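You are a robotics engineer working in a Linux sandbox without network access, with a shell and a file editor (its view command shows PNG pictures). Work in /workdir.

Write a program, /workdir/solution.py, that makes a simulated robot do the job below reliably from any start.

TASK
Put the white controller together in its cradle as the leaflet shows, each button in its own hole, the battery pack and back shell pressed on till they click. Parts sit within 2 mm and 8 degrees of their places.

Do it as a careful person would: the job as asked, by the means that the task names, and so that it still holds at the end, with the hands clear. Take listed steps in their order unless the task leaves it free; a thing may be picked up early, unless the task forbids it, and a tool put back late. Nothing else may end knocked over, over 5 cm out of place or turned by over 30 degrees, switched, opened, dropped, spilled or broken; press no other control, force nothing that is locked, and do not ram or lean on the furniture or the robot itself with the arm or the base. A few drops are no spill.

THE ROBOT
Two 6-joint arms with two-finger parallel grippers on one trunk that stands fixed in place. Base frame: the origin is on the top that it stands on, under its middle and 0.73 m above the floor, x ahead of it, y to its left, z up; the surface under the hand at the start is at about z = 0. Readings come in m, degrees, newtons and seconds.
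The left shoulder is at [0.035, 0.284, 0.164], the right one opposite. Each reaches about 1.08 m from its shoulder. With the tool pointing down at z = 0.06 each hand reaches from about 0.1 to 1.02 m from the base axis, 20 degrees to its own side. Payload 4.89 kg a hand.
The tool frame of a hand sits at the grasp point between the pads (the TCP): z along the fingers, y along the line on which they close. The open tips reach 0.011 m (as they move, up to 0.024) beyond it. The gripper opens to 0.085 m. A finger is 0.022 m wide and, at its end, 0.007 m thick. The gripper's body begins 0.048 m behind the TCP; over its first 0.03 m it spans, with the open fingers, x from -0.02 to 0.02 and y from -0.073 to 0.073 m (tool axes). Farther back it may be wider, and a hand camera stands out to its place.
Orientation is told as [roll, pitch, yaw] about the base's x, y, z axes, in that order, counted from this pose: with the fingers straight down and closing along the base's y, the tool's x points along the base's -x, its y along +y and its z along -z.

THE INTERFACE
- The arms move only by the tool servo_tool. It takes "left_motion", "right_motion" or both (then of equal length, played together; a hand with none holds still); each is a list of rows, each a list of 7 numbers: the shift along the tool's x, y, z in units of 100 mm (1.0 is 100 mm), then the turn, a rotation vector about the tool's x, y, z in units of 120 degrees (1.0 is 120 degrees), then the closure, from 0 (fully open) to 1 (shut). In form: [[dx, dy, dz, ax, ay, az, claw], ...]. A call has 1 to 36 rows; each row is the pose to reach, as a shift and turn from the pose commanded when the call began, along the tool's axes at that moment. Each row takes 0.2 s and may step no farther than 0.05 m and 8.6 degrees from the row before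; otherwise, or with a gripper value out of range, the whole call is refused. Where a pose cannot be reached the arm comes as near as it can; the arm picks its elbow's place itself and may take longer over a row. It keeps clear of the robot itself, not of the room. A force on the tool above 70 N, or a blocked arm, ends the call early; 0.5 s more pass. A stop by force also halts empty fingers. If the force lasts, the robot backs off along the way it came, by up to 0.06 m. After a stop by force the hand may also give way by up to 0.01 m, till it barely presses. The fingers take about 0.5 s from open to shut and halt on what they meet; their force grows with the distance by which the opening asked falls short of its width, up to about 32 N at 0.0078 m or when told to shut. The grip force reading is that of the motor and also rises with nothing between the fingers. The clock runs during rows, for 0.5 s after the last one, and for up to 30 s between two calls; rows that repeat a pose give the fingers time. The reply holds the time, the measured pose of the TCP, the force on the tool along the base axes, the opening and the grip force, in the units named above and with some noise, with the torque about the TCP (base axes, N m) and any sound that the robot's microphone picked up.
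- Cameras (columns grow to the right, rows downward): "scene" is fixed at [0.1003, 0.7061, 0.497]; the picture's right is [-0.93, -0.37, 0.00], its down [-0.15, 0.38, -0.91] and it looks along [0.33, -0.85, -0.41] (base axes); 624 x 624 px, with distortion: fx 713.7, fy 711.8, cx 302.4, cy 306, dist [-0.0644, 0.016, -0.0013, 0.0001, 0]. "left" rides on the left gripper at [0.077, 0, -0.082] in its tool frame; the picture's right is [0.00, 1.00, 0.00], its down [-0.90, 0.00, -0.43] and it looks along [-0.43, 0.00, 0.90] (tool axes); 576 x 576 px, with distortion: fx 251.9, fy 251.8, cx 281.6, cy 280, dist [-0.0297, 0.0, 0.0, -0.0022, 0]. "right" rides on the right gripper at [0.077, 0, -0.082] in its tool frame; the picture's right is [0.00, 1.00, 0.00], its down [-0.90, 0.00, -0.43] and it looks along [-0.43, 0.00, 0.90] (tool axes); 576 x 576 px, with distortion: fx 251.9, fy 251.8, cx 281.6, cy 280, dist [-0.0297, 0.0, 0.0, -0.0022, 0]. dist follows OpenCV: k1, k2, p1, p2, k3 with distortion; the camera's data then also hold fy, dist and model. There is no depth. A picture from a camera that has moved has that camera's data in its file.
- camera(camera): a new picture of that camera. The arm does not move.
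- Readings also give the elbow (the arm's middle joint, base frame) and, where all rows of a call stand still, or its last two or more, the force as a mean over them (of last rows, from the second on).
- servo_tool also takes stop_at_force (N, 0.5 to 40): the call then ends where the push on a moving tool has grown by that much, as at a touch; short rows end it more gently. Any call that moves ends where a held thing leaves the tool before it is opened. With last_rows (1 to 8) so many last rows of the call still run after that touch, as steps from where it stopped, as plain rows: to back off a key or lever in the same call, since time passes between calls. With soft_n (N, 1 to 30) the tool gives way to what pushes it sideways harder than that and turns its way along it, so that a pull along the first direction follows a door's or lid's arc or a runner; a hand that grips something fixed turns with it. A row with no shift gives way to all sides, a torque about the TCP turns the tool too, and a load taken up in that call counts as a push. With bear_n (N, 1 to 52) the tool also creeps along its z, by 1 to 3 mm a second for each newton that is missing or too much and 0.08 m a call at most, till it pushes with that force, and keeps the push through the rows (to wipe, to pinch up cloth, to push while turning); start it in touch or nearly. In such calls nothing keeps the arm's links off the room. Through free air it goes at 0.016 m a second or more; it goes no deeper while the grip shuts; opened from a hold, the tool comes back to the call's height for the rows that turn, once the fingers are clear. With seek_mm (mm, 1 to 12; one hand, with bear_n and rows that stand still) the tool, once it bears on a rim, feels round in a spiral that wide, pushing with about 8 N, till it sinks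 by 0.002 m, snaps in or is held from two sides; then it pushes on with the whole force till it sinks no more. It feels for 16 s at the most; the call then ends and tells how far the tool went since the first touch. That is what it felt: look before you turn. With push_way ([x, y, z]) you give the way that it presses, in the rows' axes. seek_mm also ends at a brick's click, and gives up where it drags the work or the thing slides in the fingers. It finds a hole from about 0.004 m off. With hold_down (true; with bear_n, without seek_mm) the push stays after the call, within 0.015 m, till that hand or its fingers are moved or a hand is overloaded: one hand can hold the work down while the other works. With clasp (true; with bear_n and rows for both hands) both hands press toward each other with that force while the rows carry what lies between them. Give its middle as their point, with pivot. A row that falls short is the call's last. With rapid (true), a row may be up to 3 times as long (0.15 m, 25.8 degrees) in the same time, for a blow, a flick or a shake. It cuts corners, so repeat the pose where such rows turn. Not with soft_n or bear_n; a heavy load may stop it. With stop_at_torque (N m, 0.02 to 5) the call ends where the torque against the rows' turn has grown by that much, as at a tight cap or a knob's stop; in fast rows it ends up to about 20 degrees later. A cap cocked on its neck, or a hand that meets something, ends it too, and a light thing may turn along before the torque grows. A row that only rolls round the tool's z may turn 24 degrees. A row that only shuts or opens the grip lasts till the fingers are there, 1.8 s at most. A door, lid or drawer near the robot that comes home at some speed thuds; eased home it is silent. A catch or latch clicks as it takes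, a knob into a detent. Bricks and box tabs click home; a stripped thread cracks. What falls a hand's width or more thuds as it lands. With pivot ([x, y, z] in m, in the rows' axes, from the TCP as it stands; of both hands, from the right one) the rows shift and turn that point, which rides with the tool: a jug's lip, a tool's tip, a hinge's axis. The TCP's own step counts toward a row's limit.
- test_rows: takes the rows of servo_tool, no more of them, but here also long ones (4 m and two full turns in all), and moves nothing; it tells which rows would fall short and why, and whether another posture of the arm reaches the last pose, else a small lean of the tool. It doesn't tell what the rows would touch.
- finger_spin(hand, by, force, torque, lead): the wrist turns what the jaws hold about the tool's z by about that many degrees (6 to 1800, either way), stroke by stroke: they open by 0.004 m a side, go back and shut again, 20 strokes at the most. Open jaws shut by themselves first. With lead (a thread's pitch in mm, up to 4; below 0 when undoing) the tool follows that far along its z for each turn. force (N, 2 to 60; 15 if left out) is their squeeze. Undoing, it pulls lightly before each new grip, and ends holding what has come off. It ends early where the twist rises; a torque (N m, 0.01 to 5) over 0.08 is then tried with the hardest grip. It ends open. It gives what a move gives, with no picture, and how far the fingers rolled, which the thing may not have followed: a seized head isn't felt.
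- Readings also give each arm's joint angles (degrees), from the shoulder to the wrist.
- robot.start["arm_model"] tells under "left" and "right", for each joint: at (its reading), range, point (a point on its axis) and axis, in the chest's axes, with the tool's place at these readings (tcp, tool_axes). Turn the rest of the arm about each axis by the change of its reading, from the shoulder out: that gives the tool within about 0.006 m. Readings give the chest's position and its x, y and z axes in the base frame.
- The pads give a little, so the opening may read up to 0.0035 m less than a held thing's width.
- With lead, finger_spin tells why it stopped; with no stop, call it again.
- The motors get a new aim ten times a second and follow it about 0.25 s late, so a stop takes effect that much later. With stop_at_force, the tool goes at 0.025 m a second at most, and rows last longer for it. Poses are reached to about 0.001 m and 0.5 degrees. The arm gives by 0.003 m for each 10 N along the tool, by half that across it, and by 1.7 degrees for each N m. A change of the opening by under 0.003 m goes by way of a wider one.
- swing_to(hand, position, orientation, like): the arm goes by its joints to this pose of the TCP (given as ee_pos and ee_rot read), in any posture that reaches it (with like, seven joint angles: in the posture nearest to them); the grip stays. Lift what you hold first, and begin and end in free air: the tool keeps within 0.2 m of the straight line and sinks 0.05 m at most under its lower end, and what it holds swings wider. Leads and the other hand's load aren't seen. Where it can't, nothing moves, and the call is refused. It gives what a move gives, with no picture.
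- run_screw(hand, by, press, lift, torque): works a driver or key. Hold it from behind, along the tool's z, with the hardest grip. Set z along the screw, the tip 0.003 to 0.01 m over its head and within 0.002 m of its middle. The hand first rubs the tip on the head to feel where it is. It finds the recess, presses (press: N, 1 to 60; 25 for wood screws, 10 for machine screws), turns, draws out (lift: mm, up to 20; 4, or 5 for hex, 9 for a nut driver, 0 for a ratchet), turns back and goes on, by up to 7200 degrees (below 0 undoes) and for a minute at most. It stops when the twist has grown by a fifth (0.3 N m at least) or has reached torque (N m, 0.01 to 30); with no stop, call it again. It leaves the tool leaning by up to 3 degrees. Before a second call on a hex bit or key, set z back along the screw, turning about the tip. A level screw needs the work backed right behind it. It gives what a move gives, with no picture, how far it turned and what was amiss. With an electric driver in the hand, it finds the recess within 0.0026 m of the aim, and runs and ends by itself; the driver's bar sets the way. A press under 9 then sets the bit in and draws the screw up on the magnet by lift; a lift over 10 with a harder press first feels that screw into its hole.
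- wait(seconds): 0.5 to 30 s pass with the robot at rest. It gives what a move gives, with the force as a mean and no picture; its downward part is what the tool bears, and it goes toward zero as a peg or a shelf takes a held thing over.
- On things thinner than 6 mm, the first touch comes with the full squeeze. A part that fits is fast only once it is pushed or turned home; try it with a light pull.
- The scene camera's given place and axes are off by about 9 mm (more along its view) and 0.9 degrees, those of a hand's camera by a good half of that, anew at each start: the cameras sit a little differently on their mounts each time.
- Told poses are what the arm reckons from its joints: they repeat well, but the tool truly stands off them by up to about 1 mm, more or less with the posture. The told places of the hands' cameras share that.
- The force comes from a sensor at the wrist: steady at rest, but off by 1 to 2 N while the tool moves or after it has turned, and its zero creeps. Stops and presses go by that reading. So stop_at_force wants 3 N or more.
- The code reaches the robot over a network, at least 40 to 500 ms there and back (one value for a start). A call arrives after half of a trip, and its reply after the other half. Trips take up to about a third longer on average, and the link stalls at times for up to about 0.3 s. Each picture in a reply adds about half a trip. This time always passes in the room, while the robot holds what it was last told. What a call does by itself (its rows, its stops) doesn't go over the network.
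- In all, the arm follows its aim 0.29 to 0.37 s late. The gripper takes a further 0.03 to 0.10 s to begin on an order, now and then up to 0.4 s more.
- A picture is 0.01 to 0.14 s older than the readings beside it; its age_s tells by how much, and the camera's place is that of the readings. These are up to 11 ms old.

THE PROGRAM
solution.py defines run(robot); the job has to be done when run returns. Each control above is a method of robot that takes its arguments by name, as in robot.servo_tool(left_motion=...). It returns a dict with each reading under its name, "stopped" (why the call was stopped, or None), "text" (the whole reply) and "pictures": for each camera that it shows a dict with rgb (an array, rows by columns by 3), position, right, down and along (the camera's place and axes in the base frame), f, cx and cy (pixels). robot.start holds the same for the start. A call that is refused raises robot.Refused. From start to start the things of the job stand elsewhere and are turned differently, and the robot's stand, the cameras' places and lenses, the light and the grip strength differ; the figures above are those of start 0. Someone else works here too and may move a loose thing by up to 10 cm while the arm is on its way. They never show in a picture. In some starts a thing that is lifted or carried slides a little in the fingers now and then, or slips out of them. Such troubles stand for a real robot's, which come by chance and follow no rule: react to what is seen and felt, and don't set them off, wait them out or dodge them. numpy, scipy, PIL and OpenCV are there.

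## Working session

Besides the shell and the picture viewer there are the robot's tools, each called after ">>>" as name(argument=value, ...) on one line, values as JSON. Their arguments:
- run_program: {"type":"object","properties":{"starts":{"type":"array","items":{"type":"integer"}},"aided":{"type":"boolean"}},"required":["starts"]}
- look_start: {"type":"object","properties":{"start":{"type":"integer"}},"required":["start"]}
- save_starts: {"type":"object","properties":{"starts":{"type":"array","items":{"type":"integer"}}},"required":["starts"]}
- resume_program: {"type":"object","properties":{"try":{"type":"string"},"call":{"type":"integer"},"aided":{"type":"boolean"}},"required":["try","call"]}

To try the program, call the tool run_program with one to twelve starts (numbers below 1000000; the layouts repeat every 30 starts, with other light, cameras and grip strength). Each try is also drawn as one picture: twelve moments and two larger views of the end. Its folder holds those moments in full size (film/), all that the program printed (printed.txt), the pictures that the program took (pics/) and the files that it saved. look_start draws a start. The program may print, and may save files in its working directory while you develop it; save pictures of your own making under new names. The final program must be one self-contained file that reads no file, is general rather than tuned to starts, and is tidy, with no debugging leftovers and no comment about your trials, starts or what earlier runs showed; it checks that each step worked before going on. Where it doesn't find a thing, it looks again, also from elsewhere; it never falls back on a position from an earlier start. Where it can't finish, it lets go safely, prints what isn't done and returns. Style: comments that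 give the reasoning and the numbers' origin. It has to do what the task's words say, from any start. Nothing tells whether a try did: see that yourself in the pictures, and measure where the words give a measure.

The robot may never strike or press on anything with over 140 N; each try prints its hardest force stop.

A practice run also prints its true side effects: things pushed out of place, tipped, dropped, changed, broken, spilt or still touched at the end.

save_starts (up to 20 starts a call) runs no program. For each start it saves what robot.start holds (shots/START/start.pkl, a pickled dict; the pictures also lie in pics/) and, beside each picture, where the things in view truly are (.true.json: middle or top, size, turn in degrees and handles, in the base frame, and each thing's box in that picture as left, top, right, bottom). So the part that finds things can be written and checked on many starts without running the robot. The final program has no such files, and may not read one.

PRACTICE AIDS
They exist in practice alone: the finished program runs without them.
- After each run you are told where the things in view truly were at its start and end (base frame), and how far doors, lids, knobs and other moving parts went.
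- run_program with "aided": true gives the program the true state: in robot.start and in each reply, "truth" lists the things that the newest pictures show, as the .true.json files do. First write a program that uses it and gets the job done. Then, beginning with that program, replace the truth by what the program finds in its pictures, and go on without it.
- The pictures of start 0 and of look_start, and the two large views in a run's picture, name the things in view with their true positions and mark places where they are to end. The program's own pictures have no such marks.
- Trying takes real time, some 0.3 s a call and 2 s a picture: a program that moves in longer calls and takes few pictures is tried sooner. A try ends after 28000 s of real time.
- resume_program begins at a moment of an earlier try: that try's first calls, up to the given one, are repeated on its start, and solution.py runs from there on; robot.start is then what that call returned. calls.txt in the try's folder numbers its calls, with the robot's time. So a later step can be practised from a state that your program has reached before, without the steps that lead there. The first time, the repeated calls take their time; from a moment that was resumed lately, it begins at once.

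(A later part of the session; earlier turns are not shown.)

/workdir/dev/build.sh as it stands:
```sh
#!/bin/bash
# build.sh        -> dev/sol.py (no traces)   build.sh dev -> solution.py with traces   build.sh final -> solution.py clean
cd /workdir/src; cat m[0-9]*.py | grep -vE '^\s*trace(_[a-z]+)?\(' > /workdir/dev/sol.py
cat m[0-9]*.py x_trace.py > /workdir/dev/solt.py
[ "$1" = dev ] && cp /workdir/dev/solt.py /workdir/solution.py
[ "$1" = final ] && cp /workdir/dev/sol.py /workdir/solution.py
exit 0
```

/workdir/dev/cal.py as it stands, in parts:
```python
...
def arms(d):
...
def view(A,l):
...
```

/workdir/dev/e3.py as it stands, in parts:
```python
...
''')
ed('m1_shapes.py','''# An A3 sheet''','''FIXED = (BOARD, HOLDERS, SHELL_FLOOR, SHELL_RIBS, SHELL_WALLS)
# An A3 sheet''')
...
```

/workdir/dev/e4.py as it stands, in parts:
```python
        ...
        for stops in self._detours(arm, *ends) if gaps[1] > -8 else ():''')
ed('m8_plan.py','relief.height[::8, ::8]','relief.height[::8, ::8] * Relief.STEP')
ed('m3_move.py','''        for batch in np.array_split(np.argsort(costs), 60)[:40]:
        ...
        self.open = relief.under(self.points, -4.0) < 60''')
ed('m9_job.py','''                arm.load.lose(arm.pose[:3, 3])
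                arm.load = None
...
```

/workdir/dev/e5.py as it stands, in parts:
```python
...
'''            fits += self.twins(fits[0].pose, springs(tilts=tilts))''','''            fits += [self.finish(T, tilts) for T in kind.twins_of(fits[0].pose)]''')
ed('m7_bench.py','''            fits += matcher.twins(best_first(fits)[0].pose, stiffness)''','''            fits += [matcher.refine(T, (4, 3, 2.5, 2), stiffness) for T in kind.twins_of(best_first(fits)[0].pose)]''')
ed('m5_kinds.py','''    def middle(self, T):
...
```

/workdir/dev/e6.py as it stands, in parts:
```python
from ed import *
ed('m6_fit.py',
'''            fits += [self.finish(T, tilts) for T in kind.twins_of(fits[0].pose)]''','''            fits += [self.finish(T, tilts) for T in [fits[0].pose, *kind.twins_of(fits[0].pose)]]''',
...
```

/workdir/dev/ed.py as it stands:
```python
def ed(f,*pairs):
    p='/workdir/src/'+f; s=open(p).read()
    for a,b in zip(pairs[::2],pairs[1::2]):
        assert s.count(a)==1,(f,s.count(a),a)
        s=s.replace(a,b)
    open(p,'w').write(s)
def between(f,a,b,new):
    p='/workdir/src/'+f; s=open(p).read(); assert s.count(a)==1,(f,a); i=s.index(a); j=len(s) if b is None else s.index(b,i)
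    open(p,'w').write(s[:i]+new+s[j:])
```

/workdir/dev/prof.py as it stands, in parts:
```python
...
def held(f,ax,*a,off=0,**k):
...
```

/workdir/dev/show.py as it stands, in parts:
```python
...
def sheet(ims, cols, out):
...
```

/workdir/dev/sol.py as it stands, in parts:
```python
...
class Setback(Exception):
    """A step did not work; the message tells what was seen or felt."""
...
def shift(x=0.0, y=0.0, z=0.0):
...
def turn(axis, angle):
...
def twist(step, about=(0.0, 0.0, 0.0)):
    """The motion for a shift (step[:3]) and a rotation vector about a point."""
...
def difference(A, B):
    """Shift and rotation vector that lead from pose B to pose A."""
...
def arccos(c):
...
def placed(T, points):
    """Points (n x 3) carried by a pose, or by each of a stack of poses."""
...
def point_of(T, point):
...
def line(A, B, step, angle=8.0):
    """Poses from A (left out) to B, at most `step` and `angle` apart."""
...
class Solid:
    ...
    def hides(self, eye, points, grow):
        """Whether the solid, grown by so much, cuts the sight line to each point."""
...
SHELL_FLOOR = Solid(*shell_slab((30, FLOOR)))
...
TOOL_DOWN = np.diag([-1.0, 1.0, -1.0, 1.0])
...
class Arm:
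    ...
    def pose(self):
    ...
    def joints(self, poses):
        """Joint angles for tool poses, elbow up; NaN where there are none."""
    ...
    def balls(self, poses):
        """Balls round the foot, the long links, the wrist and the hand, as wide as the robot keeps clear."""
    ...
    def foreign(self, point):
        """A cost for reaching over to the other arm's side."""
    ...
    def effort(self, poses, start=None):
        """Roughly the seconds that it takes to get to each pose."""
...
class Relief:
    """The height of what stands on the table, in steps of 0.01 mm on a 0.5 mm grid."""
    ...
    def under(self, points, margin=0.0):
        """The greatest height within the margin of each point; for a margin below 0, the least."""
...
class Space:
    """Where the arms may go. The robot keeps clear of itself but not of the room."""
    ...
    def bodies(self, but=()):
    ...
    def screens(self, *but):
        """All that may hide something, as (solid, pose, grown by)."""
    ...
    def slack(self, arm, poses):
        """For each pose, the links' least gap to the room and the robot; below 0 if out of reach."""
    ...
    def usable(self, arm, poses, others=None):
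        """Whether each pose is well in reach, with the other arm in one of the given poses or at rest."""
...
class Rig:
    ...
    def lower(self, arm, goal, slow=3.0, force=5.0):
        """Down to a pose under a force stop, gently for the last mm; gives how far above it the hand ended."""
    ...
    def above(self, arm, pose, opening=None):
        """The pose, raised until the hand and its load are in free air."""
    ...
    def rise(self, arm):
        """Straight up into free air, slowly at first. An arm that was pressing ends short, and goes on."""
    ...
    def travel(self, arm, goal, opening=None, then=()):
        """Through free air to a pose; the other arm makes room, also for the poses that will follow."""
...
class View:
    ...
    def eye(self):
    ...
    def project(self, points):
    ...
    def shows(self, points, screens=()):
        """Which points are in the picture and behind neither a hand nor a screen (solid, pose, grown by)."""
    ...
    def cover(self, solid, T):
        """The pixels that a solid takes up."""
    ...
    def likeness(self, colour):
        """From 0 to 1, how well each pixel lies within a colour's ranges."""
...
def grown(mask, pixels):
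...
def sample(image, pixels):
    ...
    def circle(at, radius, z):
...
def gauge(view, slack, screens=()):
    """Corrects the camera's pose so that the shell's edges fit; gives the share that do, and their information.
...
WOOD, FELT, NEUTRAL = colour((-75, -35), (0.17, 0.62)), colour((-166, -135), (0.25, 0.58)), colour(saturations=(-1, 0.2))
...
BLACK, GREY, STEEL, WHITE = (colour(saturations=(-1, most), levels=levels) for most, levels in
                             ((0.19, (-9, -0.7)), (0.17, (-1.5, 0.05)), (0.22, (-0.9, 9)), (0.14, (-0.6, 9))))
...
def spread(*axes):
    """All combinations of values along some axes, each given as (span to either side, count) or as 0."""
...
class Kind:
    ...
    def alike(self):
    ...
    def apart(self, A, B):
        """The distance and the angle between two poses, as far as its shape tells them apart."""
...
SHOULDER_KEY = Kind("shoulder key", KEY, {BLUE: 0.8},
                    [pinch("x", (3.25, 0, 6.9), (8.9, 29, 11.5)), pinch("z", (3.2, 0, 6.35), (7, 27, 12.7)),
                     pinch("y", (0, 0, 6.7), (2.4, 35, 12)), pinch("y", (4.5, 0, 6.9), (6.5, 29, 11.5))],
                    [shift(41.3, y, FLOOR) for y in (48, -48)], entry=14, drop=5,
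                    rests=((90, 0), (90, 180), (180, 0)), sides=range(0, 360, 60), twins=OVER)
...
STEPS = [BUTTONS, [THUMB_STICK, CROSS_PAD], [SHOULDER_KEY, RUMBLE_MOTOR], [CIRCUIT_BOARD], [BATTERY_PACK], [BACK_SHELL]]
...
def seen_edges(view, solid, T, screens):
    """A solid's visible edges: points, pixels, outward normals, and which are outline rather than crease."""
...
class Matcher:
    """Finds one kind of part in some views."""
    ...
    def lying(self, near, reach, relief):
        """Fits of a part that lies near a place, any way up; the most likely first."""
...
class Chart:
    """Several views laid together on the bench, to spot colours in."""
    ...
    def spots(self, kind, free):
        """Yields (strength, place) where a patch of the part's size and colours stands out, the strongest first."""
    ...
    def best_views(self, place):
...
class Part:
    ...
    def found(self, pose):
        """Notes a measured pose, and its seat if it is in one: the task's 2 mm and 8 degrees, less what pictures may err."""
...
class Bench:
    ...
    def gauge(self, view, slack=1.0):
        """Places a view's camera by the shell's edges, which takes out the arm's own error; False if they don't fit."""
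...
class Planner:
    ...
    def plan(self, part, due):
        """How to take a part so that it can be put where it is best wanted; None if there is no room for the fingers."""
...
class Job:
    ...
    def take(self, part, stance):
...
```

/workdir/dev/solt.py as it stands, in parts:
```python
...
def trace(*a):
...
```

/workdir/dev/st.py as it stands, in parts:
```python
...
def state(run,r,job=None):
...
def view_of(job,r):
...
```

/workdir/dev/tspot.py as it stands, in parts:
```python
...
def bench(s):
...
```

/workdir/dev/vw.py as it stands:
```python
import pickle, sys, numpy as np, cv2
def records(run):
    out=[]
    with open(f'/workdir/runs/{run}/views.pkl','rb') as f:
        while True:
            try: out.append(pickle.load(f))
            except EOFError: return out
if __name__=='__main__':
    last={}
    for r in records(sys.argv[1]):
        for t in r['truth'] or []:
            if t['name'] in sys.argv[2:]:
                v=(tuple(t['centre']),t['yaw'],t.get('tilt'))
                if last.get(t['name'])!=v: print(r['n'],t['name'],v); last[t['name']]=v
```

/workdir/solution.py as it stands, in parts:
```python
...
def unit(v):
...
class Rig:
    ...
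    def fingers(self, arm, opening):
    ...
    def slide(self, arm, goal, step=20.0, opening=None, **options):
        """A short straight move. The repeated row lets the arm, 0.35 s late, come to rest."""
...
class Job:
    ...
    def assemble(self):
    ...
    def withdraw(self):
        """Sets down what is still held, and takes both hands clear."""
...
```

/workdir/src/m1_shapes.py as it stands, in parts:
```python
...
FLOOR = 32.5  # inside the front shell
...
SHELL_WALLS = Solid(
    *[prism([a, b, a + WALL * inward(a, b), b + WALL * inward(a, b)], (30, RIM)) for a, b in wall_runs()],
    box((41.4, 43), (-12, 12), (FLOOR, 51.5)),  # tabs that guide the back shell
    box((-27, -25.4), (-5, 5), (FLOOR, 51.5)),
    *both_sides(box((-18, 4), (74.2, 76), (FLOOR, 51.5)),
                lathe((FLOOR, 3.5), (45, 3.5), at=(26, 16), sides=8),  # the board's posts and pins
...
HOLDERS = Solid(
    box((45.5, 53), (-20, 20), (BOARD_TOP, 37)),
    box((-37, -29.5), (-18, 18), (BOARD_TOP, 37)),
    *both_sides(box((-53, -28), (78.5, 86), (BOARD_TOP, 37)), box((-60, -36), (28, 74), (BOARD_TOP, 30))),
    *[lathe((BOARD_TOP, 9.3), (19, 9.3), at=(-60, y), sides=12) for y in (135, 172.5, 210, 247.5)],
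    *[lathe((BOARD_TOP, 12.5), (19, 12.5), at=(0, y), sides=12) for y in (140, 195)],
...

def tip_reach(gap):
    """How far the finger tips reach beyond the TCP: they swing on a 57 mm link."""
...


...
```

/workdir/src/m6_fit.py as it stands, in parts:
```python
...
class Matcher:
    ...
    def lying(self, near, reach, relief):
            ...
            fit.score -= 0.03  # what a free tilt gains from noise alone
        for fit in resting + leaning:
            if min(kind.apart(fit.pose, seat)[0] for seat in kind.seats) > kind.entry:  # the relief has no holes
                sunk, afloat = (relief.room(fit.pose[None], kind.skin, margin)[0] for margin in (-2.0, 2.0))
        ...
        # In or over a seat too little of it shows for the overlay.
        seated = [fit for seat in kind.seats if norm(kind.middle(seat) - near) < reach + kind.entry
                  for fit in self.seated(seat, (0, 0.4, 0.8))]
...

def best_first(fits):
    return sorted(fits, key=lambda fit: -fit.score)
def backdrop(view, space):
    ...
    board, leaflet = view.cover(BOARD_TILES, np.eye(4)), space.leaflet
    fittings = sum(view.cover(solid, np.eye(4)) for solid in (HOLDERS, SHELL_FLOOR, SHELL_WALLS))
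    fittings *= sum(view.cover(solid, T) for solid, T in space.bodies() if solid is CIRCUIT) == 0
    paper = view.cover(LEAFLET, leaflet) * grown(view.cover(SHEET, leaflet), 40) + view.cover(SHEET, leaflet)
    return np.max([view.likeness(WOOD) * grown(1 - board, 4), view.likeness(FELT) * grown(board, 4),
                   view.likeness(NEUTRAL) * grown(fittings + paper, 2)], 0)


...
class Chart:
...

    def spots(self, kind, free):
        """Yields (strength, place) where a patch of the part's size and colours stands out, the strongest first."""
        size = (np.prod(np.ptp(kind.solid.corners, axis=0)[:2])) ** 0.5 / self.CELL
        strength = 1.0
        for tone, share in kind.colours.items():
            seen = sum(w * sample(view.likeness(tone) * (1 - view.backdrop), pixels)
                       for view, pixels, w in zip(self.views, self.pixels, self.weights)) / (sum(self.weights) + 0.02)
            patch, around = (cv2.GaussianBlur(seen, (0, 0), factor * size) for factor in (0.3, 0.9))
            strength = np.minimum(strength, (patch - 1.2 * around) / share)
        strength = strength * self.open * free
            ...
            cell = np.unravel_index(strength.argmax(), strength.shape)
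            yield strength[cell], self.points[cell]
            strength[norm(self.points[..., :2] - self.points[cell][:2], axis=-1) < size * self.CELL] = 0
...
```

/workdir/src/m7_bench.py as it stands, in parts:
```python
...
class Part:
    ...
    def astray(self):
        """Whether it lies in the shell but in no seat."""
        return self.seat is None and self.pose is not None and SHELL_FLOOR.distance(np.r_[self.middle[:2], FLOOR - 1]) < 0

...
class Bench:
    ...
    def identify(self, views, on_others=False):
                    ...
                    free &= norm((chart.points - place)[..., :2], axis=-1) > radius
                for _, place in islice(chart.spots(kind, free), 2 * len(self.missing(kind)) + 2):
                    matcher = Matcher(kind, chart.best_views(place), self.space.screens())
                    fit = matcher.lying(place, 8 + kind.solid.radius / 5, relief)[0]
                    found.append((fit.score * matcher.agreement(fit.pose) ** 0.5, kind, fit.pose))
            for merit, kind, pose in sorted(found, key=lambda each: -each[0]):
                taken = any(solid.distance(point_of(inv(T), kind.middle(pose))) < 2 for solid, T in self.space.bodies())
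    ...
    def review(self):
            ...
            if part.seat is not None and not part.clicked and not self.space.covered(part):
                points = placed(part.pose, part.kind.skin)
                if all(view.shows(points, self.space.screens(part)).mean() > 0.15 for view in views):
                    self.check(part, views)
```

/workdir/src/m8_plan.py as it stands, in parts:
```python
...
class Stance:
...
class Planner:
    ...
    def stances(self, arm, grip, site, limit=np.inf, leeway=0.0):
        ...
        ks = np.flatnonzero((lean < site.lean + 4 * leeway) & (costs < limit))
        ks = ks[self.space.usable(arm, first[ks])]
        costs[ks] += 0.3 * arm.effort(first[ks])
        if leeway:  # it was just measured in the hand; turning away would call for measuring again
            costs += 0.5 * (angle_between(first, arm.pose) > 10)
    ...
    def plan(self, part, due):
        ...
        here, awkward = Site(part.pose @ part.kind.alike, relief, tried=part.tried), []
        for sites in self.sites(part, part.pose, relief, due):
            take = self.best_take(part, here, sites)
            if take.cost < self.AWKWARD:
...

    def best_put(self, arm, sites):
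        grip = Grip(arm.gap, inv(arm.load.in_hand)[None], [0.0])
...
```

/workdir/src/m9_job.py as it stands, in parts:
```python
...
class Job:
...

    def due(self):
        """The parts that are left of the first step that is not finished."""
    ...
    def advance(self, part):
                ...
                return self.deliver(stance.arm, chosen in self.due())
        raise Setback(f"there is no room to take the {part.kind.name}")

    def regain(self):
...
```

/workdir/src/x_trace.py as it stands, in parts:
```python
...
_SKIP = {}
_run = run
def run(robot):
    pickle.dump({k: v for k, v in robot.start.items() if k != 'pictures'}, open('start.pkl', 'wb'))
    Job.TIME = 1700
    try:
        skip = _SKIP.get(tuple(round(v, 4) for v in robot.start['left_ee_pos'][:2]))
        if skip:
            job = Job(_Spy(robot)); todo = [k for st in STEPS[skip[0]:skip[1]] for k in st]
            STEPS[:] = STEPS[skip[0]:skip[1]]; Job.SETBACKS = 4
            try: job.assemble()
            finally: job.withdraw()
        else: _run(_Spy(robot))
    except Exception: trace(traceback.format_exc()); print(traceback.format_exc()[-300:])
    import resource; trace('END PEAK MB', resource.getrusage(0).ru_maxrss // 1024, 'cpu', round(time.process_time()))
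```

```bash
cd /workdir/dev && cat > t27.py <<'E'
from st import *
import glob
from show import sheet
ims=[]
for run in ['014_start0','014_start1','014_start7','014_start8','014_start19','015_start4','015_start5','015_start16','016_start2','016_start3','016_start10','016_start12','016_start13']:
    R=records(run); job=state(run,R[0])
    ns=[n for n,r in enumerate(R) if all(p[2] is not None for p in r['parts'][:11]) and r['parts'][11][2] is None and r['parts'][11][0] is not None and not any(v is not None for v in r['loads'].values())][:2]
    for n in ns:
        v=view_of(job,R[n]); job.bench.gauge(v)
        h,s,l=v.tones; red=s*np.cos(np.radians(h)); blue=s*np.sin(np.radians(h)); cool=cv2.GaussianBlur(blue-red,(0,0),1.0)
        P=job.bench.parts
        cov=lambda ks: sum(v.cover(P[k].kind.solid,P[k].pose) for k in ks)>0
        er=lambda m: ~grown(~m,2)&~v.behind_hands
        shell=er((v.cover(SHELL_FLOOR,np.eye(4))>0)&~cov(range(11)))
        out=[]
        for name,m in (('shell',shell),('cross',er(cov([6]))),('stick',er(cov([4,5])))):
            if m.sum()>20: out.append('%s c %s l %s'%(name,np.percentile(cool[m],[3,50,97]),np.percentile(l[m],[3,50,97])))
        print(run[4:],v.arm.side[0],' | '.join(out))
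        if n==ns[0]:
            c=tuple(map(float,v.project(np.array([[-10,0,40.]]))[0]))
            ims+=[cv2.getRectSubPix(v.rgb.astype(np.uint8),(300,300),c),cv2.cvtColor(cv2.getRectSubPix(np.clip(128+600*cool,0,255).astype(np.uint8),(300,300),c),8)]
sheet([cv2.resize(i,(240,240)) for i in ims[:24]],6,'/tmp/s.png')
E
python t27.py
```

```text
start0 r shell c [-0.08  0.01  0.03] l [-0.86  0.06  0.42] | cross c [0.07 0.09 0.09] l [-0.34  0.07  0.16] | stick c [-0.1  -0.    0.03] l [-2.27 -1.35 -0.76]
start0 r shell c [-0.03  0.01  0.03] l [-0.59  0.05  0.45] | cross c [0.07 0.11 0.12] l [-1.01 -0.05  0.07] | stick c [-0.03  0.03  0.05] l [-1.8  -0.85  0.08]
start1 r shell c [-0.08  0.01  0.04] l [-0.72 -0.05  0.28] | cross c [0.04 0.11 0.13] l [-1.17 -0.33 -0.15] | stick c [-0.28 -0.08  0.03] l [-2.34 -1.5  -0.78]
start1 l shell c [-0.07  0.01  0.03] l [-0.65  0.08  0.36] | cross c [0.09 0.11 0.13] l [-1.   -0.29 -0.11] | stick c [-0.1   0.02  0.05] l [-2.22 -1.15 -0.13]
start7 l shell c [-0.05 -0.    0.02] l [-0.84 -0.17  0.27] | cross c [0.07 0.1  0.12] l [-1.28 -0.55 -0.3 ] | stick c [-0.04  0.02  0.05] l [-1.99 -1.35 -0.17]
start7 r shell c [-0.07  0.02  0.03] l [-0.81  0.03  0.33] | cross c [0.09 0.1  0.11] l [-1.13 -0.16 -0.02] | stick c [-0.11 -0.01  0.04] l [-2.32 -1.42 -1.06]
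start4 l shell c [-0.02  0.02  0.03] l [-0.58  0.13  0.44] | cross c [0.07 0.12 0.13] l [-1.   -0.16 -0.02] | stick c [-0.02  0.03  0.05] l [-1.96 -1.28 -0.27]
start4 l shell c [-0.05  0.02  0.03] l [-0.74  0.13  0.46] | cross c [0.08 0.09 0.1 ] l [-0.98 -0.23 -0.1 ] | stick c [-0.04  0.04  0.05] l [-2.08 -0.66 -0.13]
start5 l shell c [-0.04  0.01  0.03] l [-0.68  0.    0.29] | cross c [0.1  0.12 0.13] l [-0.92 -0.24 -0.08] | stick c [-0.    0.05  0.07] l [-1.9  -1.35 -0.36]
start5 l shell c [-0.06  0.02  0.03] l [-0.79  0.2   0.5 ] | cross c [0.09 0.11 0.12] l [-0.97 -0.11 -0.  ] | stick c [0.01 0.04 0.06] l [-1.98 -0.61 -0.04]
start16 l shell c [-0.06  0.01  0.03] l [-0.72  0.11  0.35] | cross c [0.08 0.1  0.11] l [-0.63 -0.07  0.05] | stick c [-0.1   0.02  0.05] l [-2.13 -0.96 -0.56]
start16 r shell c [-0.06  0.02  0.04] l [-0.85 -0.05  0.22] | cross c [0.07 0.1  0.12] l [-1.44 -0.45 -0.22] | stick c [-0.19 -0.08 -0.  ] l [-2.52 -1.74 -0.22]
start2 l shell c [-0.06  0.01  0.03] l [-0.79  0.1   0.35] | cross c [0.07 0.09 0.1 ] l [-0.59 -0.04  0.07] | stick c [-0.08  0.02  0.05] l [-2.14 -0.96 -0.68]
start2 r shell c [-0.06  0.02  0.05] l [-0.72  0.1   0.35] | cross c [0.04 0.11 0.12] l [-1.41 -0.34 -0.09] | stick c [-0.25 -0.1  -0.01] l [-2.39 -1.73 -1.07]
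start3 r shell c [-0.07  0.01  0.05] l [-0.81 -0.09  0.45] | cross c [0.11 0.14 0.17] l [-1.09 -0.06  0.14] | stick c [-0.07  0.01  0.07] l [-2.6  -1.35 -0.07]
start3 r shell c [0.02 0.04 0.06] l [-0.32  0.43  0.64] | cross c [0.14 0.15 0.18] l [-0.8   0.06  0.17] | stick c [0.05 0.1  0.11] l [-1.51 -0.63  0.32]
start10 r shell c [-0.05  0.03  0.04] l [-0.57  0.14  0.39] | cross c [0.08 0.11 0.13] l [-1.1  -0.28 -0.03] | stick c [-0.12 -0.03  0.03] l [-2.3  -1.61 -0.66]
start10 r shell c [-0.    0.04  0.06] l [-0.28  0.52  0.7 ] | cross c [0.1  0.11 0.12] l [-0.22  0.25  0.34] | stick c [-0.    0.06  0.08] l [-1.52 -0.5   0.39]
start12 r shell c [-0.07  0.    0.04] l [-0.95  0.03  0.43] | cross c [0.08 0.09 0.11] l [-0.72 -0.02  0.09] | stick c [-0.14  0.01  0.05] l [-2.42 -1.27 -0.61]
start12 l shell c [-0.03  0.    0.03] l [-0.74 -0.01  0.31] | cross c [0.08 0.11 0.12] l [-1.08 -0.31 -0.08] | stick c [-0.08 -0.    0.04] l [-2.04 -1.46 -0.35]
start13 r shell c [-0.06 -0.    0.03] l [-0.73 -0.07  0.4 ] | cross c [0.08 0.11 0.12] l [-1.04 -0.16  0.05] | stick c [-0.19 -0.04  0.01] l [-2.52 -1.41 -0.02]
start13 r shell c [0.   0.04 0.04] l [-0.14  0.41  0.62] | cross c [0.09 0.11 0.12] l [-0.45  0.03  0.13] | stick c [0.03 0.06 0.07] l [-1.03 -0.46 -0.36]
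```

View /tmp/s.png

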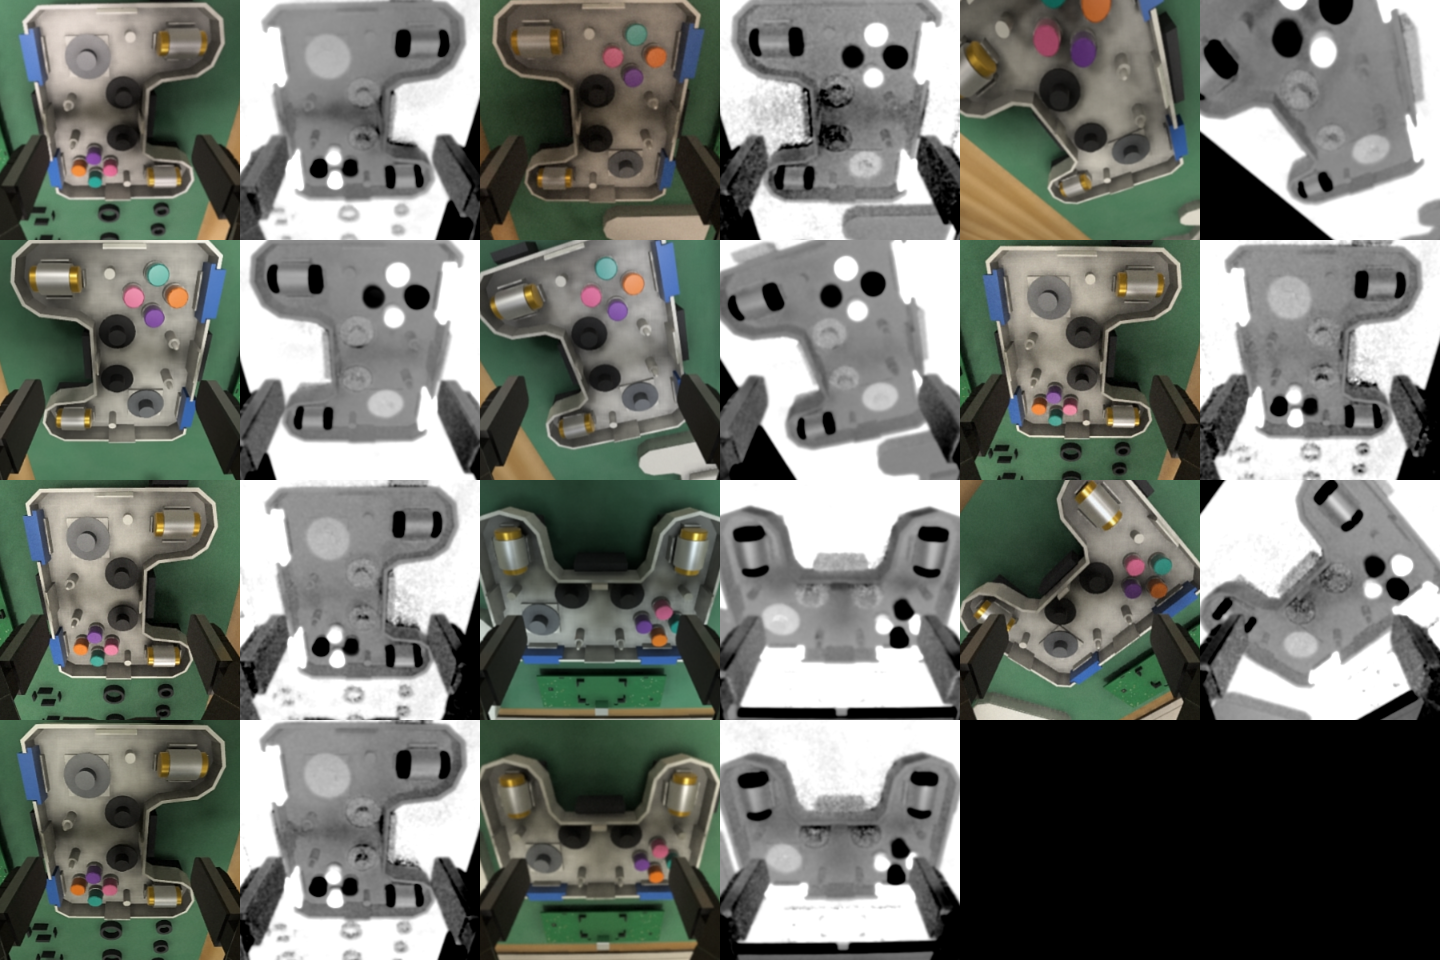

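```bash
cd /workdir/dev && grep "plan" ../runs/016_start18/log.txt | tail -14 | cut -c1-120; grep -h "test_rows" ../runs/01[456]*/log.txt | wc -l; grep -c "test_rows" ../runs/01[456]*/log.txt | grep -v ":0"; cat > t28.py <<'E'
from st import *
run='016_start18'; R=records(run)
import re
n=[int(l.split()[-2]) for l in open(f'../runs/{run}/log.txt') if ' pic ' in l and int(l[:4])<=445][-1]
job=state(run,R[n+1]); pose=job.bench.parts[6].pose; state(run,R[n],job); p=job.bench.parts[6]; p.found(pose); sp=job.space; rig=job.rig
s=job.planner.plan(p,True); a=s.arm; goal=rig.above(a,s.tool,s.opening)
print((a.frame@s.tool)[:3],a.joints(goal),a.joints(s.tool),sp.slack(a,np.array([goal,s.tool])), a.shoulder)
for T in (goal,s.tool):
    foot,links,wrist,hand=a.balls(T[None])
    for na,A in (('hand',hand),('wrist',wrist)):
        for nb,B in (('foot',foot),('links',links if na=='hand' else links[:,:17])):
            d=norm(A[0,:,None,:3]-B[0,None,:,:3],axis=-1)-A[0,:,None,3]-B[0,None,:,3]; print(na,nb,d.min().round(),np.unravel_index(d.argmin(),d.shape))
E
python t28.py; grep "test_rows" ../runs/016_start18/log.txt | sed -n '1p;13p;25p' | cut -c1-400
```

```text
 382/ 606 plan left w 11 costs 1.1 2.1 0.3 open 23 18 lean 0 0 seat 0
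 445/ 684 plan left w 12 costs 7.6 1.5 0.3 open 24 24 lean 50 15 seat 0
 502/ 742 plan left w 12 costs 9.6 1.5 0.3 open 24 24 lean 50 15 seat 0
 555/ 808 plan left w 12 costs 6.7 2.4 0.7 open 24 24 lean 36 30 seat None
 609/ 894 plan left w 12 costs 8.7 2.4 0.7 open 24 24 lean 36 30 seat None
 662/ 968 plan left w 12 costs 10.7 1.5 0.3 open 24 24 lean 50 15 seat 0
 714/1027 plan left w 12 costs 10.6 1.5 0.3 open 24 24 lean 50 15 seat 0
 766/1087 plan left w 12 costs 8.7 2.4 0.7 open 24 24 lean 36 30 seat None
 820/1143 plan left w 12 costs 8.7 2.4 0.7 open 24 24 lean 36 30 seat None
 874/1196 plan left w 12 costs 10.6 1.5 0.3 open 24 24 lean 50 15 seat 0
 927/1255 plan left w 12 costs 10.5 1.5 0.3 open 24 24 lean 50 15 seat 0
 979/1331 plan left w 12 costs 8.8 2.4 0.7 open 24 24 lean 36 30 seat None
1031/1406 plan left w 12 costs 8.7 2.4 0.7 open 24 24 lean 36 30 seat None
1069/1458 plan left w 12 costs 10.7 2.0 0.3 open 24 24 lean 50 15 seat 0
183
../runs/014_start0/log.txt:1
../runs/014_start1/log.txt:24
../runs/015_start16/log.txt:1
../runs/016_start18/log.txt:156
../runs/016_start2/log.txt:1
[[  0.13  -0.98  -0.15 269.36]
 [ -0.66   0.03  -0.75 386.44]
 [  0.74   0.2   -0.64  30.23]] [-58.79 -13.59 146.26  84.24  75.05  28.18] [-58.79  -3.54 150.34  98.36  75.05  28.18] [-13.82  17.98] [  60. -420.  164.]
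hand foot 77.0 (np.int64(13), np.int64(1))
hand links -14.0 (np.int64(13), np.int64(4))
wrist foot 129.0 (np.int64(0), np.int64(4))
wrist links 107.0 (np.int64(5), np.int64(8))
hand foot 65.0 (np.int64(13), np.int64(1))
hand links 18.0 (np.int64(15), np.int64(4))
wrist foot 102.0 (np.int64(0), np.int64(4))
wrist links 83.0 (np.int64(5), np.int64(4))
 445/ 688   test_rows: ['left_motion'] left hand would fall short: row 28, 29, 30, 31, 32, 33 (row 28: the arm would meet the robot's body; short by 0.009 m and 4.0 degrees; another posture of the arm reaches the last pose)
 502/ 745   test_rows: ['left_motion'] left hand would fall short: row 28, 29, 30, 31, 32, 33 (row 28: the arm would meet the robot's body; short by 0.009 m and 4.0 degrees; another posture of the arm reaches the last pose)
 555/ 813   test_rows: ['left_motion'] left hand would fall short: row 26, 27, 28, 29 (row 26: the arm would meet the robot's body; short by 0.023 m and 8.0 degrees; another posture of the arm reaches the last pose)
```

```bash
cd /workdir/dev && cat > e7.py <<'E'
from ed import *
ed('m6_fit.py',
'''    fittings = sum(view.cover(solid, np.eye(4)) for solid in (HOLDERS, SHELL_FLOOR, SHELL_WALLS))
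    fittings *= sum(view.cover(solid, T) for solid, T in space.bodies() if solid is CIRCUIT) == 0
    paper = view.cover(LEAFLET, leaflet) * grown(view.cover(SHEET, leaflet), 40) + view.cover(SHEET, leaflet)
    return np.max([view.likeness(WOOD) * grown(1 - board, 4), view.likeness(FELT) * grown(board, 4),
                   view.likeness(NEUTRAL) * grown(fittings + paper, 2)], 0)
''','''    shell = (view.cover(SHELL_FLOOR, np.eye(4)) + view.cover(SHELL_WALLS, np.eye(4))) > 0
    bare = sum(view.cover(solid, T) for solid, T in space.bodies() if solid is CIRCUIT) == 0
    paper = view.cover(LEAFLET, leaflet) * grown(view.cover(SHEET, leaflet), 40) + view.cover(SHEET, leaflet)
    neutral = view.likeness(NEUTRAL) * grown((shell + view.cover(HOLDERS, np.eye(4))) * bare + paper, 2)
    if (plastic := shell & (neutral > 0.5) & ~view.behind_hands).any():
        # Against the shell's plastic, the cross pad is bluer by 0.1 and a stick is darker by 1.3.
        hue, saturation, level = view.tones
        blueness = saturation * (np.sin(np.radians(hue)) - np.cos(np.radians(hue)))
        neutral[shell & ((blueness > np.median(blueness[plastic]) + 0.05) | (level < np.median(level[plastic]) - 0.75))] = 0
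    return np.max([view.likeness(WOOD) * grown(1 - board, 4), view.likeness(FELT) * grown(board, 4), neutral], 0)
''',
'''            seen = sum(w * sample(view.likeness(tone) * (1 - view.backdrop), pixels)
''','''            telling = tone is not STEEL  # steel looks like the shell, so it need not stand out
            seen = sum(w * sample(view.likeness(tone) * (1 - telling * view.backdrop), pixels)
''',
'''(patch - 1.2 * around) / share''','''(patch - 1.2 * telling * around) / share''',
'''        for fit in resting + leaning:
            if min(kind.apart(fit.pose, seat)[0] for seat in kind.seats) > kind.entry:''',
'''        seats = [seat for step in STEPS for other in step if other.solid is kind.solid for seat in other.seats]
        for fit in resting + leaning:
            if min(kind.apart(fit.pose, seat)[0] for seat in seats) > kind.entry:''',
'''        seated = [fit for seat in kind.seats if''','''        seated = [fit for seat in seats if''')
ed('m7_bench.py',
'''                for _, place in islice(chart.spots''','''                if not any(part.moves for part in self.missing(kind)):  # the shell is empty at first
                    free &= ~over_shell(chart.points)
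                for _, place in islice(chart.spots''',
'''self.pose is not None and SHELL_FLOOR.distance(np.r_[self.middle[:2], FLOOR - 1]) < 0''','''self.pose is not None and over_shell(self.middle)''')
ed('m1_shapes.py','''def tip_reach(gap):''','''def over_shell(points):
    return SHELL_FLOOR.distance(points * (1, 1, 0) + (0, 0, FLOOR - 1)) < 0


def tip_reach(gap):''')
ed('m8_plan.py',
'''        ks = ks[self.space.usable(arm, first[ks])]
''','''        ks = ks[self.space.usable(arm, first[ks])]
        ks = ks[self.space.slack(arm, shift(z=Space.CLEAR) @ first[ks]) > 5]  # the hand comes and goes from above
''',
'''    def best_put(self, arm, sites):''','''    def drags(self, part, relief):
        """Motions that would help a part: into a seat if it is nearly there, or else to where it has more room."""
        kind = part.kind
        for seat in kind.seats:
            distance, angle = kind.apart(part.pose, seat)
            if distance < 6 and angle < 25:
                # The turn that lays its x axis along the seat's, in the nearest of the ways that are alike.
                period = 360 / kind.turns
                yaw = period / 2 - (np.degrees(np.arctan2(part.pose[1, 0], part.pose[0, 0])) + period / 2) % period
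                return [twist(np.r_[kind.middle(seat) - part.middle, 0, 0, yaw], part.middle)]
        ways = np.array([point_of(turn("z", yaw), (1, 0, 0)) for yaw in range(0, 360, 30)])
        around = np.vstack([(kind.solid.radius + gap) * ways for gap in (-3, 1, 5, 9, 13)]) + part.middle

        def crowding(way):
            rooms = relief.room(np.array([shift(*far * way) @ part.pose for far in (0, 3, 6, 9)]), kind.skin, -0.5)
            return np.clip(relief.under(around + 12 * way, 2.0) - part.middle[2] + 4, 0, 8).mean() + rooms[0] - rooms.mean()

        return [shift(*14 * way) for way in sorted(ways, key=crowding)[:5]]

    def nudge(self, part):
        """How to draw a part along with the shut fingers on its top: a stance and a motion, or None."""
        relief, own, hand = self.space.relief(part), Relief([(part.kind.solid, part.pose)]), gripper(0)
        choices = spread((165, 12), (24, 3), (12, 7), (9, 7))
        tools = np.array([shift(*part.middle) @ turn("z", yaw) @ shift(x, y) @ turn("y", lean) @ TOOL_DOWN
                          @ shift(z=-tip_reach(0)) for yaw, lean, x, y in choices])
        tools[:, 2, 3] -= own.room(tools, hand.finger_points, 0.0)
        # The fingers must bear well inside its outline, where it is high and level.
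        bear = (own.room(tools, hand.finger_points, -1.5) < 0.6) & (point_of(tools, (0, 0, tip_reach(0)))[:, 2] > part.middle[2])
        tools, costs = tools[bear], abs(choices[bear]) @ (0, 0.05, 0.1, 0.1)
        for motion, arm in product(self.drags(part, relief), sorted(self.arms, key=lambda arm: arm.foreign(part.middle))):
            room = np.min([relief.room(T @ tools, points, margin) for T in (np.eye(4), *line(np.eye(4), motion, 7.0))
                           for points, margin in ((hand.finger_points, 1.0), (hand.body_points, 6.0))], 0)
            if len(ks := np.flatnonzero((room > 1.0) & self.space.usable(arm, tools))):
                k = ks[np.argmin(costs[ks] - 0.5 * room[ks].clip(0, 3) + 0.3 * arm.effort(tools[ks]))]
                return Stance(costs[k], arm, tools[k]), motion
        return None

    def best_put(self, arm, sites):''')
ed('m9_job.py',
'''        raise Setback(f"there is no room to take the {part.kind.name}")
''','''        if not (plan := self.planner.nudge(part)):
            raise Setback(f"there is no room to take the {part.kind.name}")
        self.nudge(part, *plan)
''',
'''    def due(self):''','''    def nudge(self, part, stance, motion):
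        """Draws a part along by its top. The arm gives, so aiming 1.5 mm too deep presses with about 4 N."""
        rig, arm = self.rig, stance.arm
        part.moves += 1
        self.in_doubt = True
        trace('NUDGE', part.kind.name, arm.side, difference(motion @ part.pose, part.pose), 'lean %.0f' % arccos(-stance.tool[2, 2]))
        if rig.travel(arm, rig.above(arm, stance.tool, 0), 0, [stance.tool]):
            rig.lower(arm, stance.tool, force=3.0)
            start = shift(z=-1.5) @ arm.pose
            rig.run(arm, [start, *line(start, motion @ start, 2.0, 2.0), motion @ start], stop_at_force=10.0)
            trace('nudged', arm.force, difference(arm.pose, motion @ start))
            rig.rise(arm)

    def due(self):''')
E
python e7.py && ./build.sh && python t28.py | head -4 && cat > t29.py <<'E'
from st import *
run='016_start11'; R=records(run); job=state(run,R[105]); b=job.bench
p=[q for q in b.parts if q.pose is None][0]; p.moves=1; print(p.kind.name)
for ns in ([105],[106,107,108]):
    vs=[view_of(job,R[n]) for n in ns]; t=time.time(); b.identify(vs); print(ns,None if p.pose is None else p.middle,time.time()-t)
p.found(shift(-47.9,-56.5,34.3)@turn('z',-9)); t=time.time()
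print(job.planner.plan(p,True),time.time()-t); s,m=job.planner.nudge(p); print(s.arm.side,s.tool,difference(m@p.pose,p.pose),time.time()-t)
p=b.parts[3]
for xy,yaw in (((33,66),0),((30,0),90),((-20,45),30),((35,25),10),((-50,50),10),((0,30),10)):
    p.found(shift(*xy,38.3)@turn('z',yaw)@turn('y',81)@shift(z=-8.8)); t=time.time(); s=job.planner.plan(p,True); n=job.planner.nudge(p)
    print(xy,s and (s.cost,s.width),n and (n[0].tool[:3,3],n[1][:3,3]),time.time()-t)
E
python t29.py
```

```text
[[ -0.04   0.98  -0.2  269.68]
 [  0.95  -0.03  -0.32 383.78]
 [ -0.32  -0.2   -0.93  32.16]] [ -39.99  -30.07  148.61   97.25   83.23 -130.92] [ -39.99  -21.45  154.42  111.68   83.23 -130.92] [14.86 19.74] [  60. -420.  164.]
hand foot 81.0 (np.int64(10), np.int64(1))
shoulder key
[105] [ 52.43 -45.56  24.58] 1.594897747039795
[106, 107, 108] [ 58.96 -44.23   9.59] 1.0109961032867432
None 4.0099196434021
right [[ -0.26  -0.97   0.   -38.89]
 [ -0.97   0.26   0.   -58.56]
 [  0.     0.    -1.    70.99]
 [  0.     0.     0.     1.  ]] [14.  0.  0.  0.  0.  0.] 4.67220139503479
(33, 66) None (array([30.17, 63.17, 69.74]), array([-14.,   0.,   0.])) 7.623149633407593
(30, 0) None (array([24.2 ,  1.55, 69.82]), array([-14.,   0.,   0.])) 7.435136318206787
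(-20, 45) None (array([-10.57,  47.53,  71.41]), array([-12.12,  -7.  ,   0.  ])) 6.679217100143433
(35, 25) None (array([35.61, 31.38, 70.73]), array([-12.12,   7.  ,   0.  ])) 7.3829662799835205
(-50, 50) None None 1.8813025951385498
(0, 30) None (array([-5.34, 33.25, 70.32]), array([-12.12,   7.  ,   0.  ])) 6.918990850448608
```

```bash
cd /workdir/dev && cat > e8.py <<'E'
from ed import *
ed('m8_plan.py',
'''        for sites in self.sites(part, part.pose, relief, due):
''','''        if not any(take.arm for arm, grip in product(self.arms, part.kind.grips) for take in self.stances(arm, grip, here)):
            return None
        for sites in self.sites(part, part.pose, relief, due):
''')
ed('m7_bench.py',
'''                    found.append((fit.score * matcher.agreement(fit.pose) ** 0.5, kind, fit.pose))
''','''                    if max(matcher.in_sight(fit.pose)) > 0.3:  # or else what was seen is a part in front of it
                        found.append((fit.score * matcher.agreement(fit.pose) ** 0.5, kind, fit.pose))
''',
'''                points = placed(part.pose, part.kind.skin)
                if all(view.shows(points, self.space.screens(part)).mean() > 0.15 for view in views):
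''','''                if min(in_sight(views, part.kind, part.pose, self.space.screens(part))) > 0.15:
''',
'''max(matcher.in_sight(fit.pose))''','''max(in_sight(matcher.views, kind, fit.pose, matcher.screens))''')
ed('m6_fit.py','''def best_first(fits):''','''def in_sight(views, kind, T, screens):
    """For each view, the share of a part that nothing else hides."""
    return [view.shows(placed(T, kind.skin), screens).mean() for view in views]


def best_first(fits):''')
E
python e8.py && ./build.sh && cat > t29.py <<'E'
from st import *
run='016_start11'; R=records(run); job=state(run,R[105]); b=job.bench
p=[q for q in b.parts if q.pose is None][1]; p.moves=1; print(p.kind.name)
for ns in ([105],[106,107,108]):
    vs=[view_of(job,R[n]) for n in ns]; t=time.time(); b.identify(vs); print(ns,[None if q.pose is None else q.middle for q in b.parts[7:11]],time.time()-t)
p.found(shift(-47.9,-56.5,34.3)@turn('z',-9)); t=time.time()
print(job.planner.plan(p,True),time.time()-t); s,m=job.planner.nudge(p); print(s.arm.side,s.tool,difference(m@p.pose,p.pose),time.time()-t)
p=b.parts[3]
for q in b.parts[4:11]: q.pose=None
a=job.rig.arms[0]
for yaw in (0,45,90):
  print('yaw',yaw)
  for x in range(36,-40,-8):
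    row=''
    for y in range(68,-10,-6):
        T=shift(x,y,38.3)@turn('z',yaw)@turn('y',81)@shift(z=-8.8); p.pose=T; rel=job.space.relief(p)
        if rel.room(T[None],p.kind.skin,0.)[0]<-1.5: row+=' '; continue
        here=Site(T@p.kind.alike,rel)
        row+='.O'[any(t.arm for g in p.kind.grips for t in job.planner.stances(a,g,here))]
    print('%4d'%x,row)
E
timeout 550 python t29.py
```

```text
rumble motor
[105] [None, array([ 44.32, -47.99,  38.86]), array([-46.75,  55.98,  41.49]), array([-47.36, -56.37,  40.78])] 2.55426025390625
[106, 107, 108] [array([ 58.96, -44.23,   9.59]), array([ 44.32, -47.99,  38.86]), array([-46.75,  55.98,  41.49]), array([-47.99, -56.68,  43.37])] 3.4690496921539307
None 1.687788724899292
right [[ -0.26  -0.97   0.   -47.9 ]
 [ -0.97   0.26   0.   -56.5 ]
 [  0.     0.    -1.    76.31]
 [  0.     0.     0.     1.  ]] [ 0.9  0.5 -1.8  0.   0.   9. ] 2.2224130630493164
yaw 0
  36              
  28        .   ..
  20            ..
  12         ..OOO
   4         ..OOO
  -4         .OOOO
 -12       ..OOOOO
 -20    ...       
 -28 .   .        
 -36              
yaw 45
  36              
  28  .         . 
  20            ..
  12           OOO
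   4          OOOO
  -4         OOOOO
 -12        .OOOOO
 -20     ..       
 -28     .        
 -36              
yaw 90
  36        ...   
  28  .         . 
  20            ..
  12          ..OO
   4          .OOO
  -4        .OOOOO
 -12        .OOOOO
 -20     ....OOO  
 -28              
 -36              
```

```bash
cd /workdir/dev && cat > t30.py <<'E'
from st import *
from show import sheet
run='016_start11'; R=records(run); job=state(run,R[105]); b=job.bench
vs=[view_of(job,R[n]) for n in (106,107,108)]
kind=SHOULDER_KEY; chart=Chart(vs,job.space.fixed); relief=job.space.relief()
free=(relief.under(chart.points) > job.space.fixed.under(chart.points))==False
ims=[]
for s,place in islice(chart.spots(kind,free),4):
    m=Matcher(kind,chart.best_views(place),job.space.screens()); f=m.lying(place,8+kind.solid.radius/5,relief)[0]
    print(s,place,f.score,kind.middle(f.pose),m.agreement(f.pose),in_sight(m.views,kind,f.pose,m.screens))
    for v in m.views:
        im=v.rgb.astype(np.uint8).copy(); c=v.project(place[None])[0]
        im=cv2.resize(cv2.getRectSubPix(im,(90,90),tuple(map(float,c))),(360,360))
        for px in seen_edges(v,kind.solid,f.pose,m.screens)[1]: cv2.circle(im,((px-c+45)*4).round().astype(int).tolist(),1,(255,0,0),-1)
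        ims.append(im)
sheet(ims[:8],4,'/tmp/s.png')
E
python t30.py
```

```text
0.4180509 [ 50. -40.  23.] 0.7625253470909318 [ 44.78 -49.26  38.6 ] 0.513369 [np.float64(0.1822721598002497), np.float64(0.09238451935081149), np.float64(0.09987515605493133)]
0.19534223 [ 50. -60.  23.] 0.765675661254845 [ 44.74 -49.27  38.67] 0.45940936 [np.float64(0.1760299625468165), np.float64(0.09238451935081149), np.float64(0.09987515605493133)]
```

View /tmp/s.png

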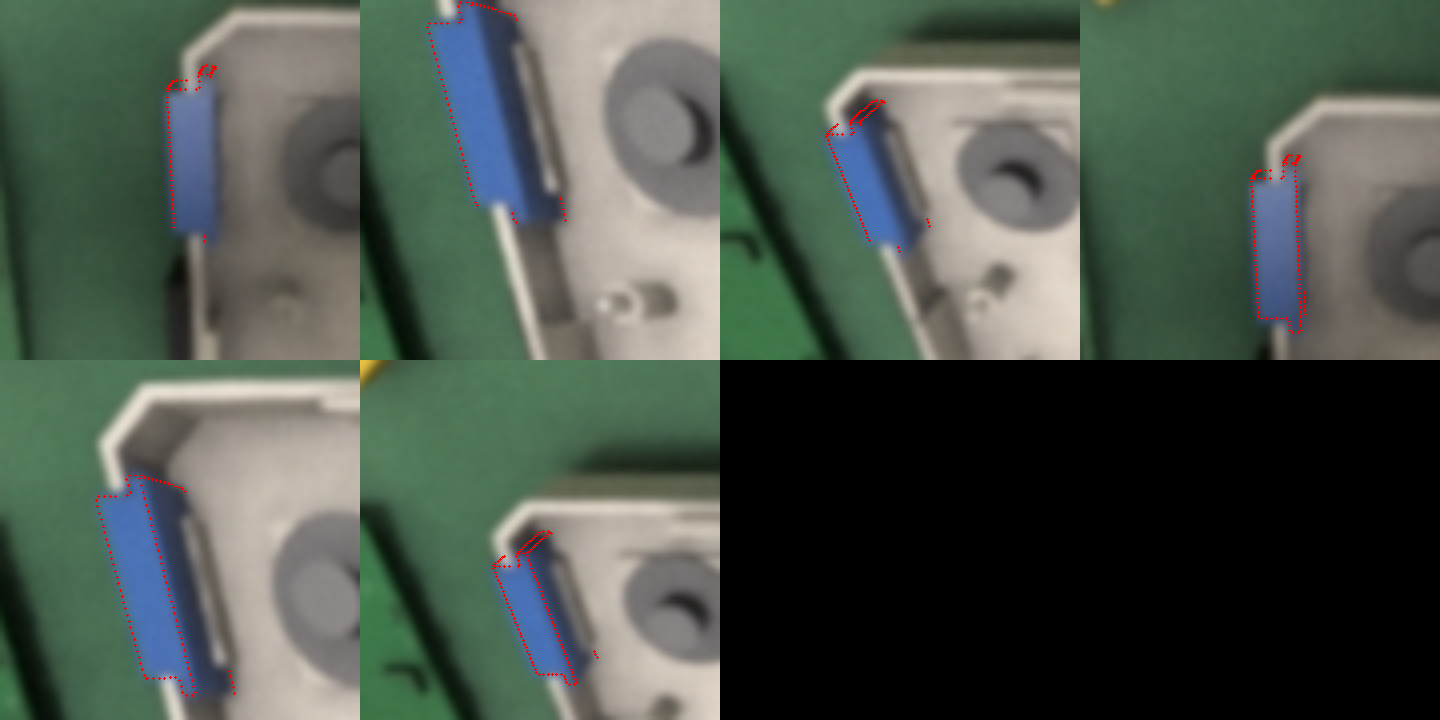

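```bash
cd /workdir/dev && cat > e9.py <<'E'
from ed import *
ed('m7_bench.py',
'''                    if max(in_sight(matcher.views, kind, fit.pose, matcher.screens)) > 0.3:  # or else what was seen is a part in front of it
                        found.append(''','''                    found.append(''',
'''                if min(in_sight(views, part.kind, part.pose, self.space.screens(part))) > 0.15:
''','''                points = placed(part.pose, part.kind.skin)
                if all(view.shows(points, self.space.screens(part)).mean() > 0.15 for view in views):
''',
'''                for _, place in islice(chart.spots(kind, free), 2 * len(self.missing(kind)) + 2):
''','''                known = [part.pose for part in self.parts if part.kind is kind and part.pose is not None]
                for place in islice(chart.spots(kind, free, known), 2 * len(self.missing(kind)) + 2):
''')
ed('m6_fit.py','''def in_sight(views, kind, T, screens):
    """For each view, the share of a part that nothing else hides."""
    return [view.shows(placed(T, kind.skin), screens).mean() for view in views]


''','',
'''    def spots(self, kind, free):
        """Yields (strength, place) where a patch of the part's size and colours stands out, the strongest first."""
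''','''    def spots(self, kind, free, known):
        """Yields free places where a patch of the part's size and colours stands out, other than at the known poses."""
        fresh = [~grown(sum((view.cover(kind.solid, T) for T in known), view.behind_hands), 2) for view in self.views]
''',
'''(1 - telling * view.backdrop), pixels)
                       for view, pixels, w in zip(self.views, self.pixels, self.weights)) / (sum(self.weights) + 0.02)
''','''(1 - telling * view.backdrop) * mask, pixels)
                       for view, pixels, w, mask in zip(self.views, self.pixels, self.weights, fresh))
            seen /= sum(self.weights) + 0.02
''',
'yield strength[cell], self.points[cell]','yield self.points[cell]')
ed('x_trace.py','''        else: _run(_Spy(robot))
''','''        elif _DROP: _drop_test(robot)
        else: _run(_Spy(robot))
''','''_run = run
''','''_run = run
_DROP = 0
def _drop_test(robot):
    # dev only: every part is let fall once near its seat, to exercise the recovery
    job = Job(_Spy(robot)); rig, b = job.rig, job.bench; Job.SETBACKS = 5; Job.MOVES = 8; Job.TIME = 2300
    rng = np.random.default_rng(int(robot.start['left_ee_pos'][0] * 1e4) + _DROP); dropped = set(); held = b.measure_held; out = []
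    def measure_held(arm):
        p = arm.load
        if p not in dropped and over_shell(p.kind.middle(arm.pose @ p.in_hand) * 0.9):
            dropped.add(p); d = np.zeros(3)
            if rng.random() < 0.6: d = unit((p.last_seen - arm.pose[:3, 3]) * (1, 1, 0)) * rng.uniform(3, 30)
            rig.slide(arm, rig.above(arm, shift(*d) @ arm.pose)); trace('TEST DROP', p.kind.name, d)
            rig.fingers(arm, arm.gap + 5); rig.fingers(arm, 0)
        return held(arm)
    b.measure_held = measure_held
    class Gone(Part):
        done = True; astray = False
    b.take_bearings(); b.take_bearings = lambda: None
    while True:
        try: job.assemble(); break
        except Setback as e:
            bad = [p for p in b.parts if p.setbacks > Job.SETBACKS and not isinstance(p, Gone)]
            trace('!!! GIVEN UP', e); print('given up:', e)
            if not bad: break
            bad[0].__class__ = Gone; bad[0].fallen = False
            if any(a.load for a in rig.arms): job.withdraw()
    job.withdraw(); print([p.kind.name for p in b.parts if not p.done])
''')
E
python e9.py && ./build.sh && sed -i '/^p=b.parts\[3\]/,$d' t29.py && python t29.py | head -3; cat build.sh; ./build.sh dev; sed -i 's/^_DROP = 0/_DROP = 1/' ../solution.py; cd ..; python -c "import solution"; rm -rf runs/00[0-6]* runs/01[0-3]*
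```

```text
rumble motor
[105] [None, array([ 44.32, -47.99,  38.86]), array([-46.75,  55.98,  41.49]), array([-47.36, -56.37,  40.78])] 1.0824713706970215
[106, 107, 108] [array([ 58.96, -44.23,   9.59]), array([ 44.32, -47.99,  38.86]), array([-46.75,  55.98,  41.49]), array([-47.99, -56.68,  43.37])] 2.4602084159851074
#!/bin/bash
# build.sh        -> dev/sol.py (no traces)   build.sh dev -> solution.py with traces   build.sh final -> solution.py clean
cd /workdir/src; cat m[0-9]*.py | grep -vE '^\s*trace(_[a-z]+)?\(' > /workdir/dev/sol.py
cat m[0-9]*.py x_trace.py > /workdir/dev/solt.py
[ "$1" = dev ] && cp /workdir/dev/solt.py /workdir/solution.py
[ "$1" = final ] && cp /workdir/dev/sol.py /workdir/solution.py
exit 0
```

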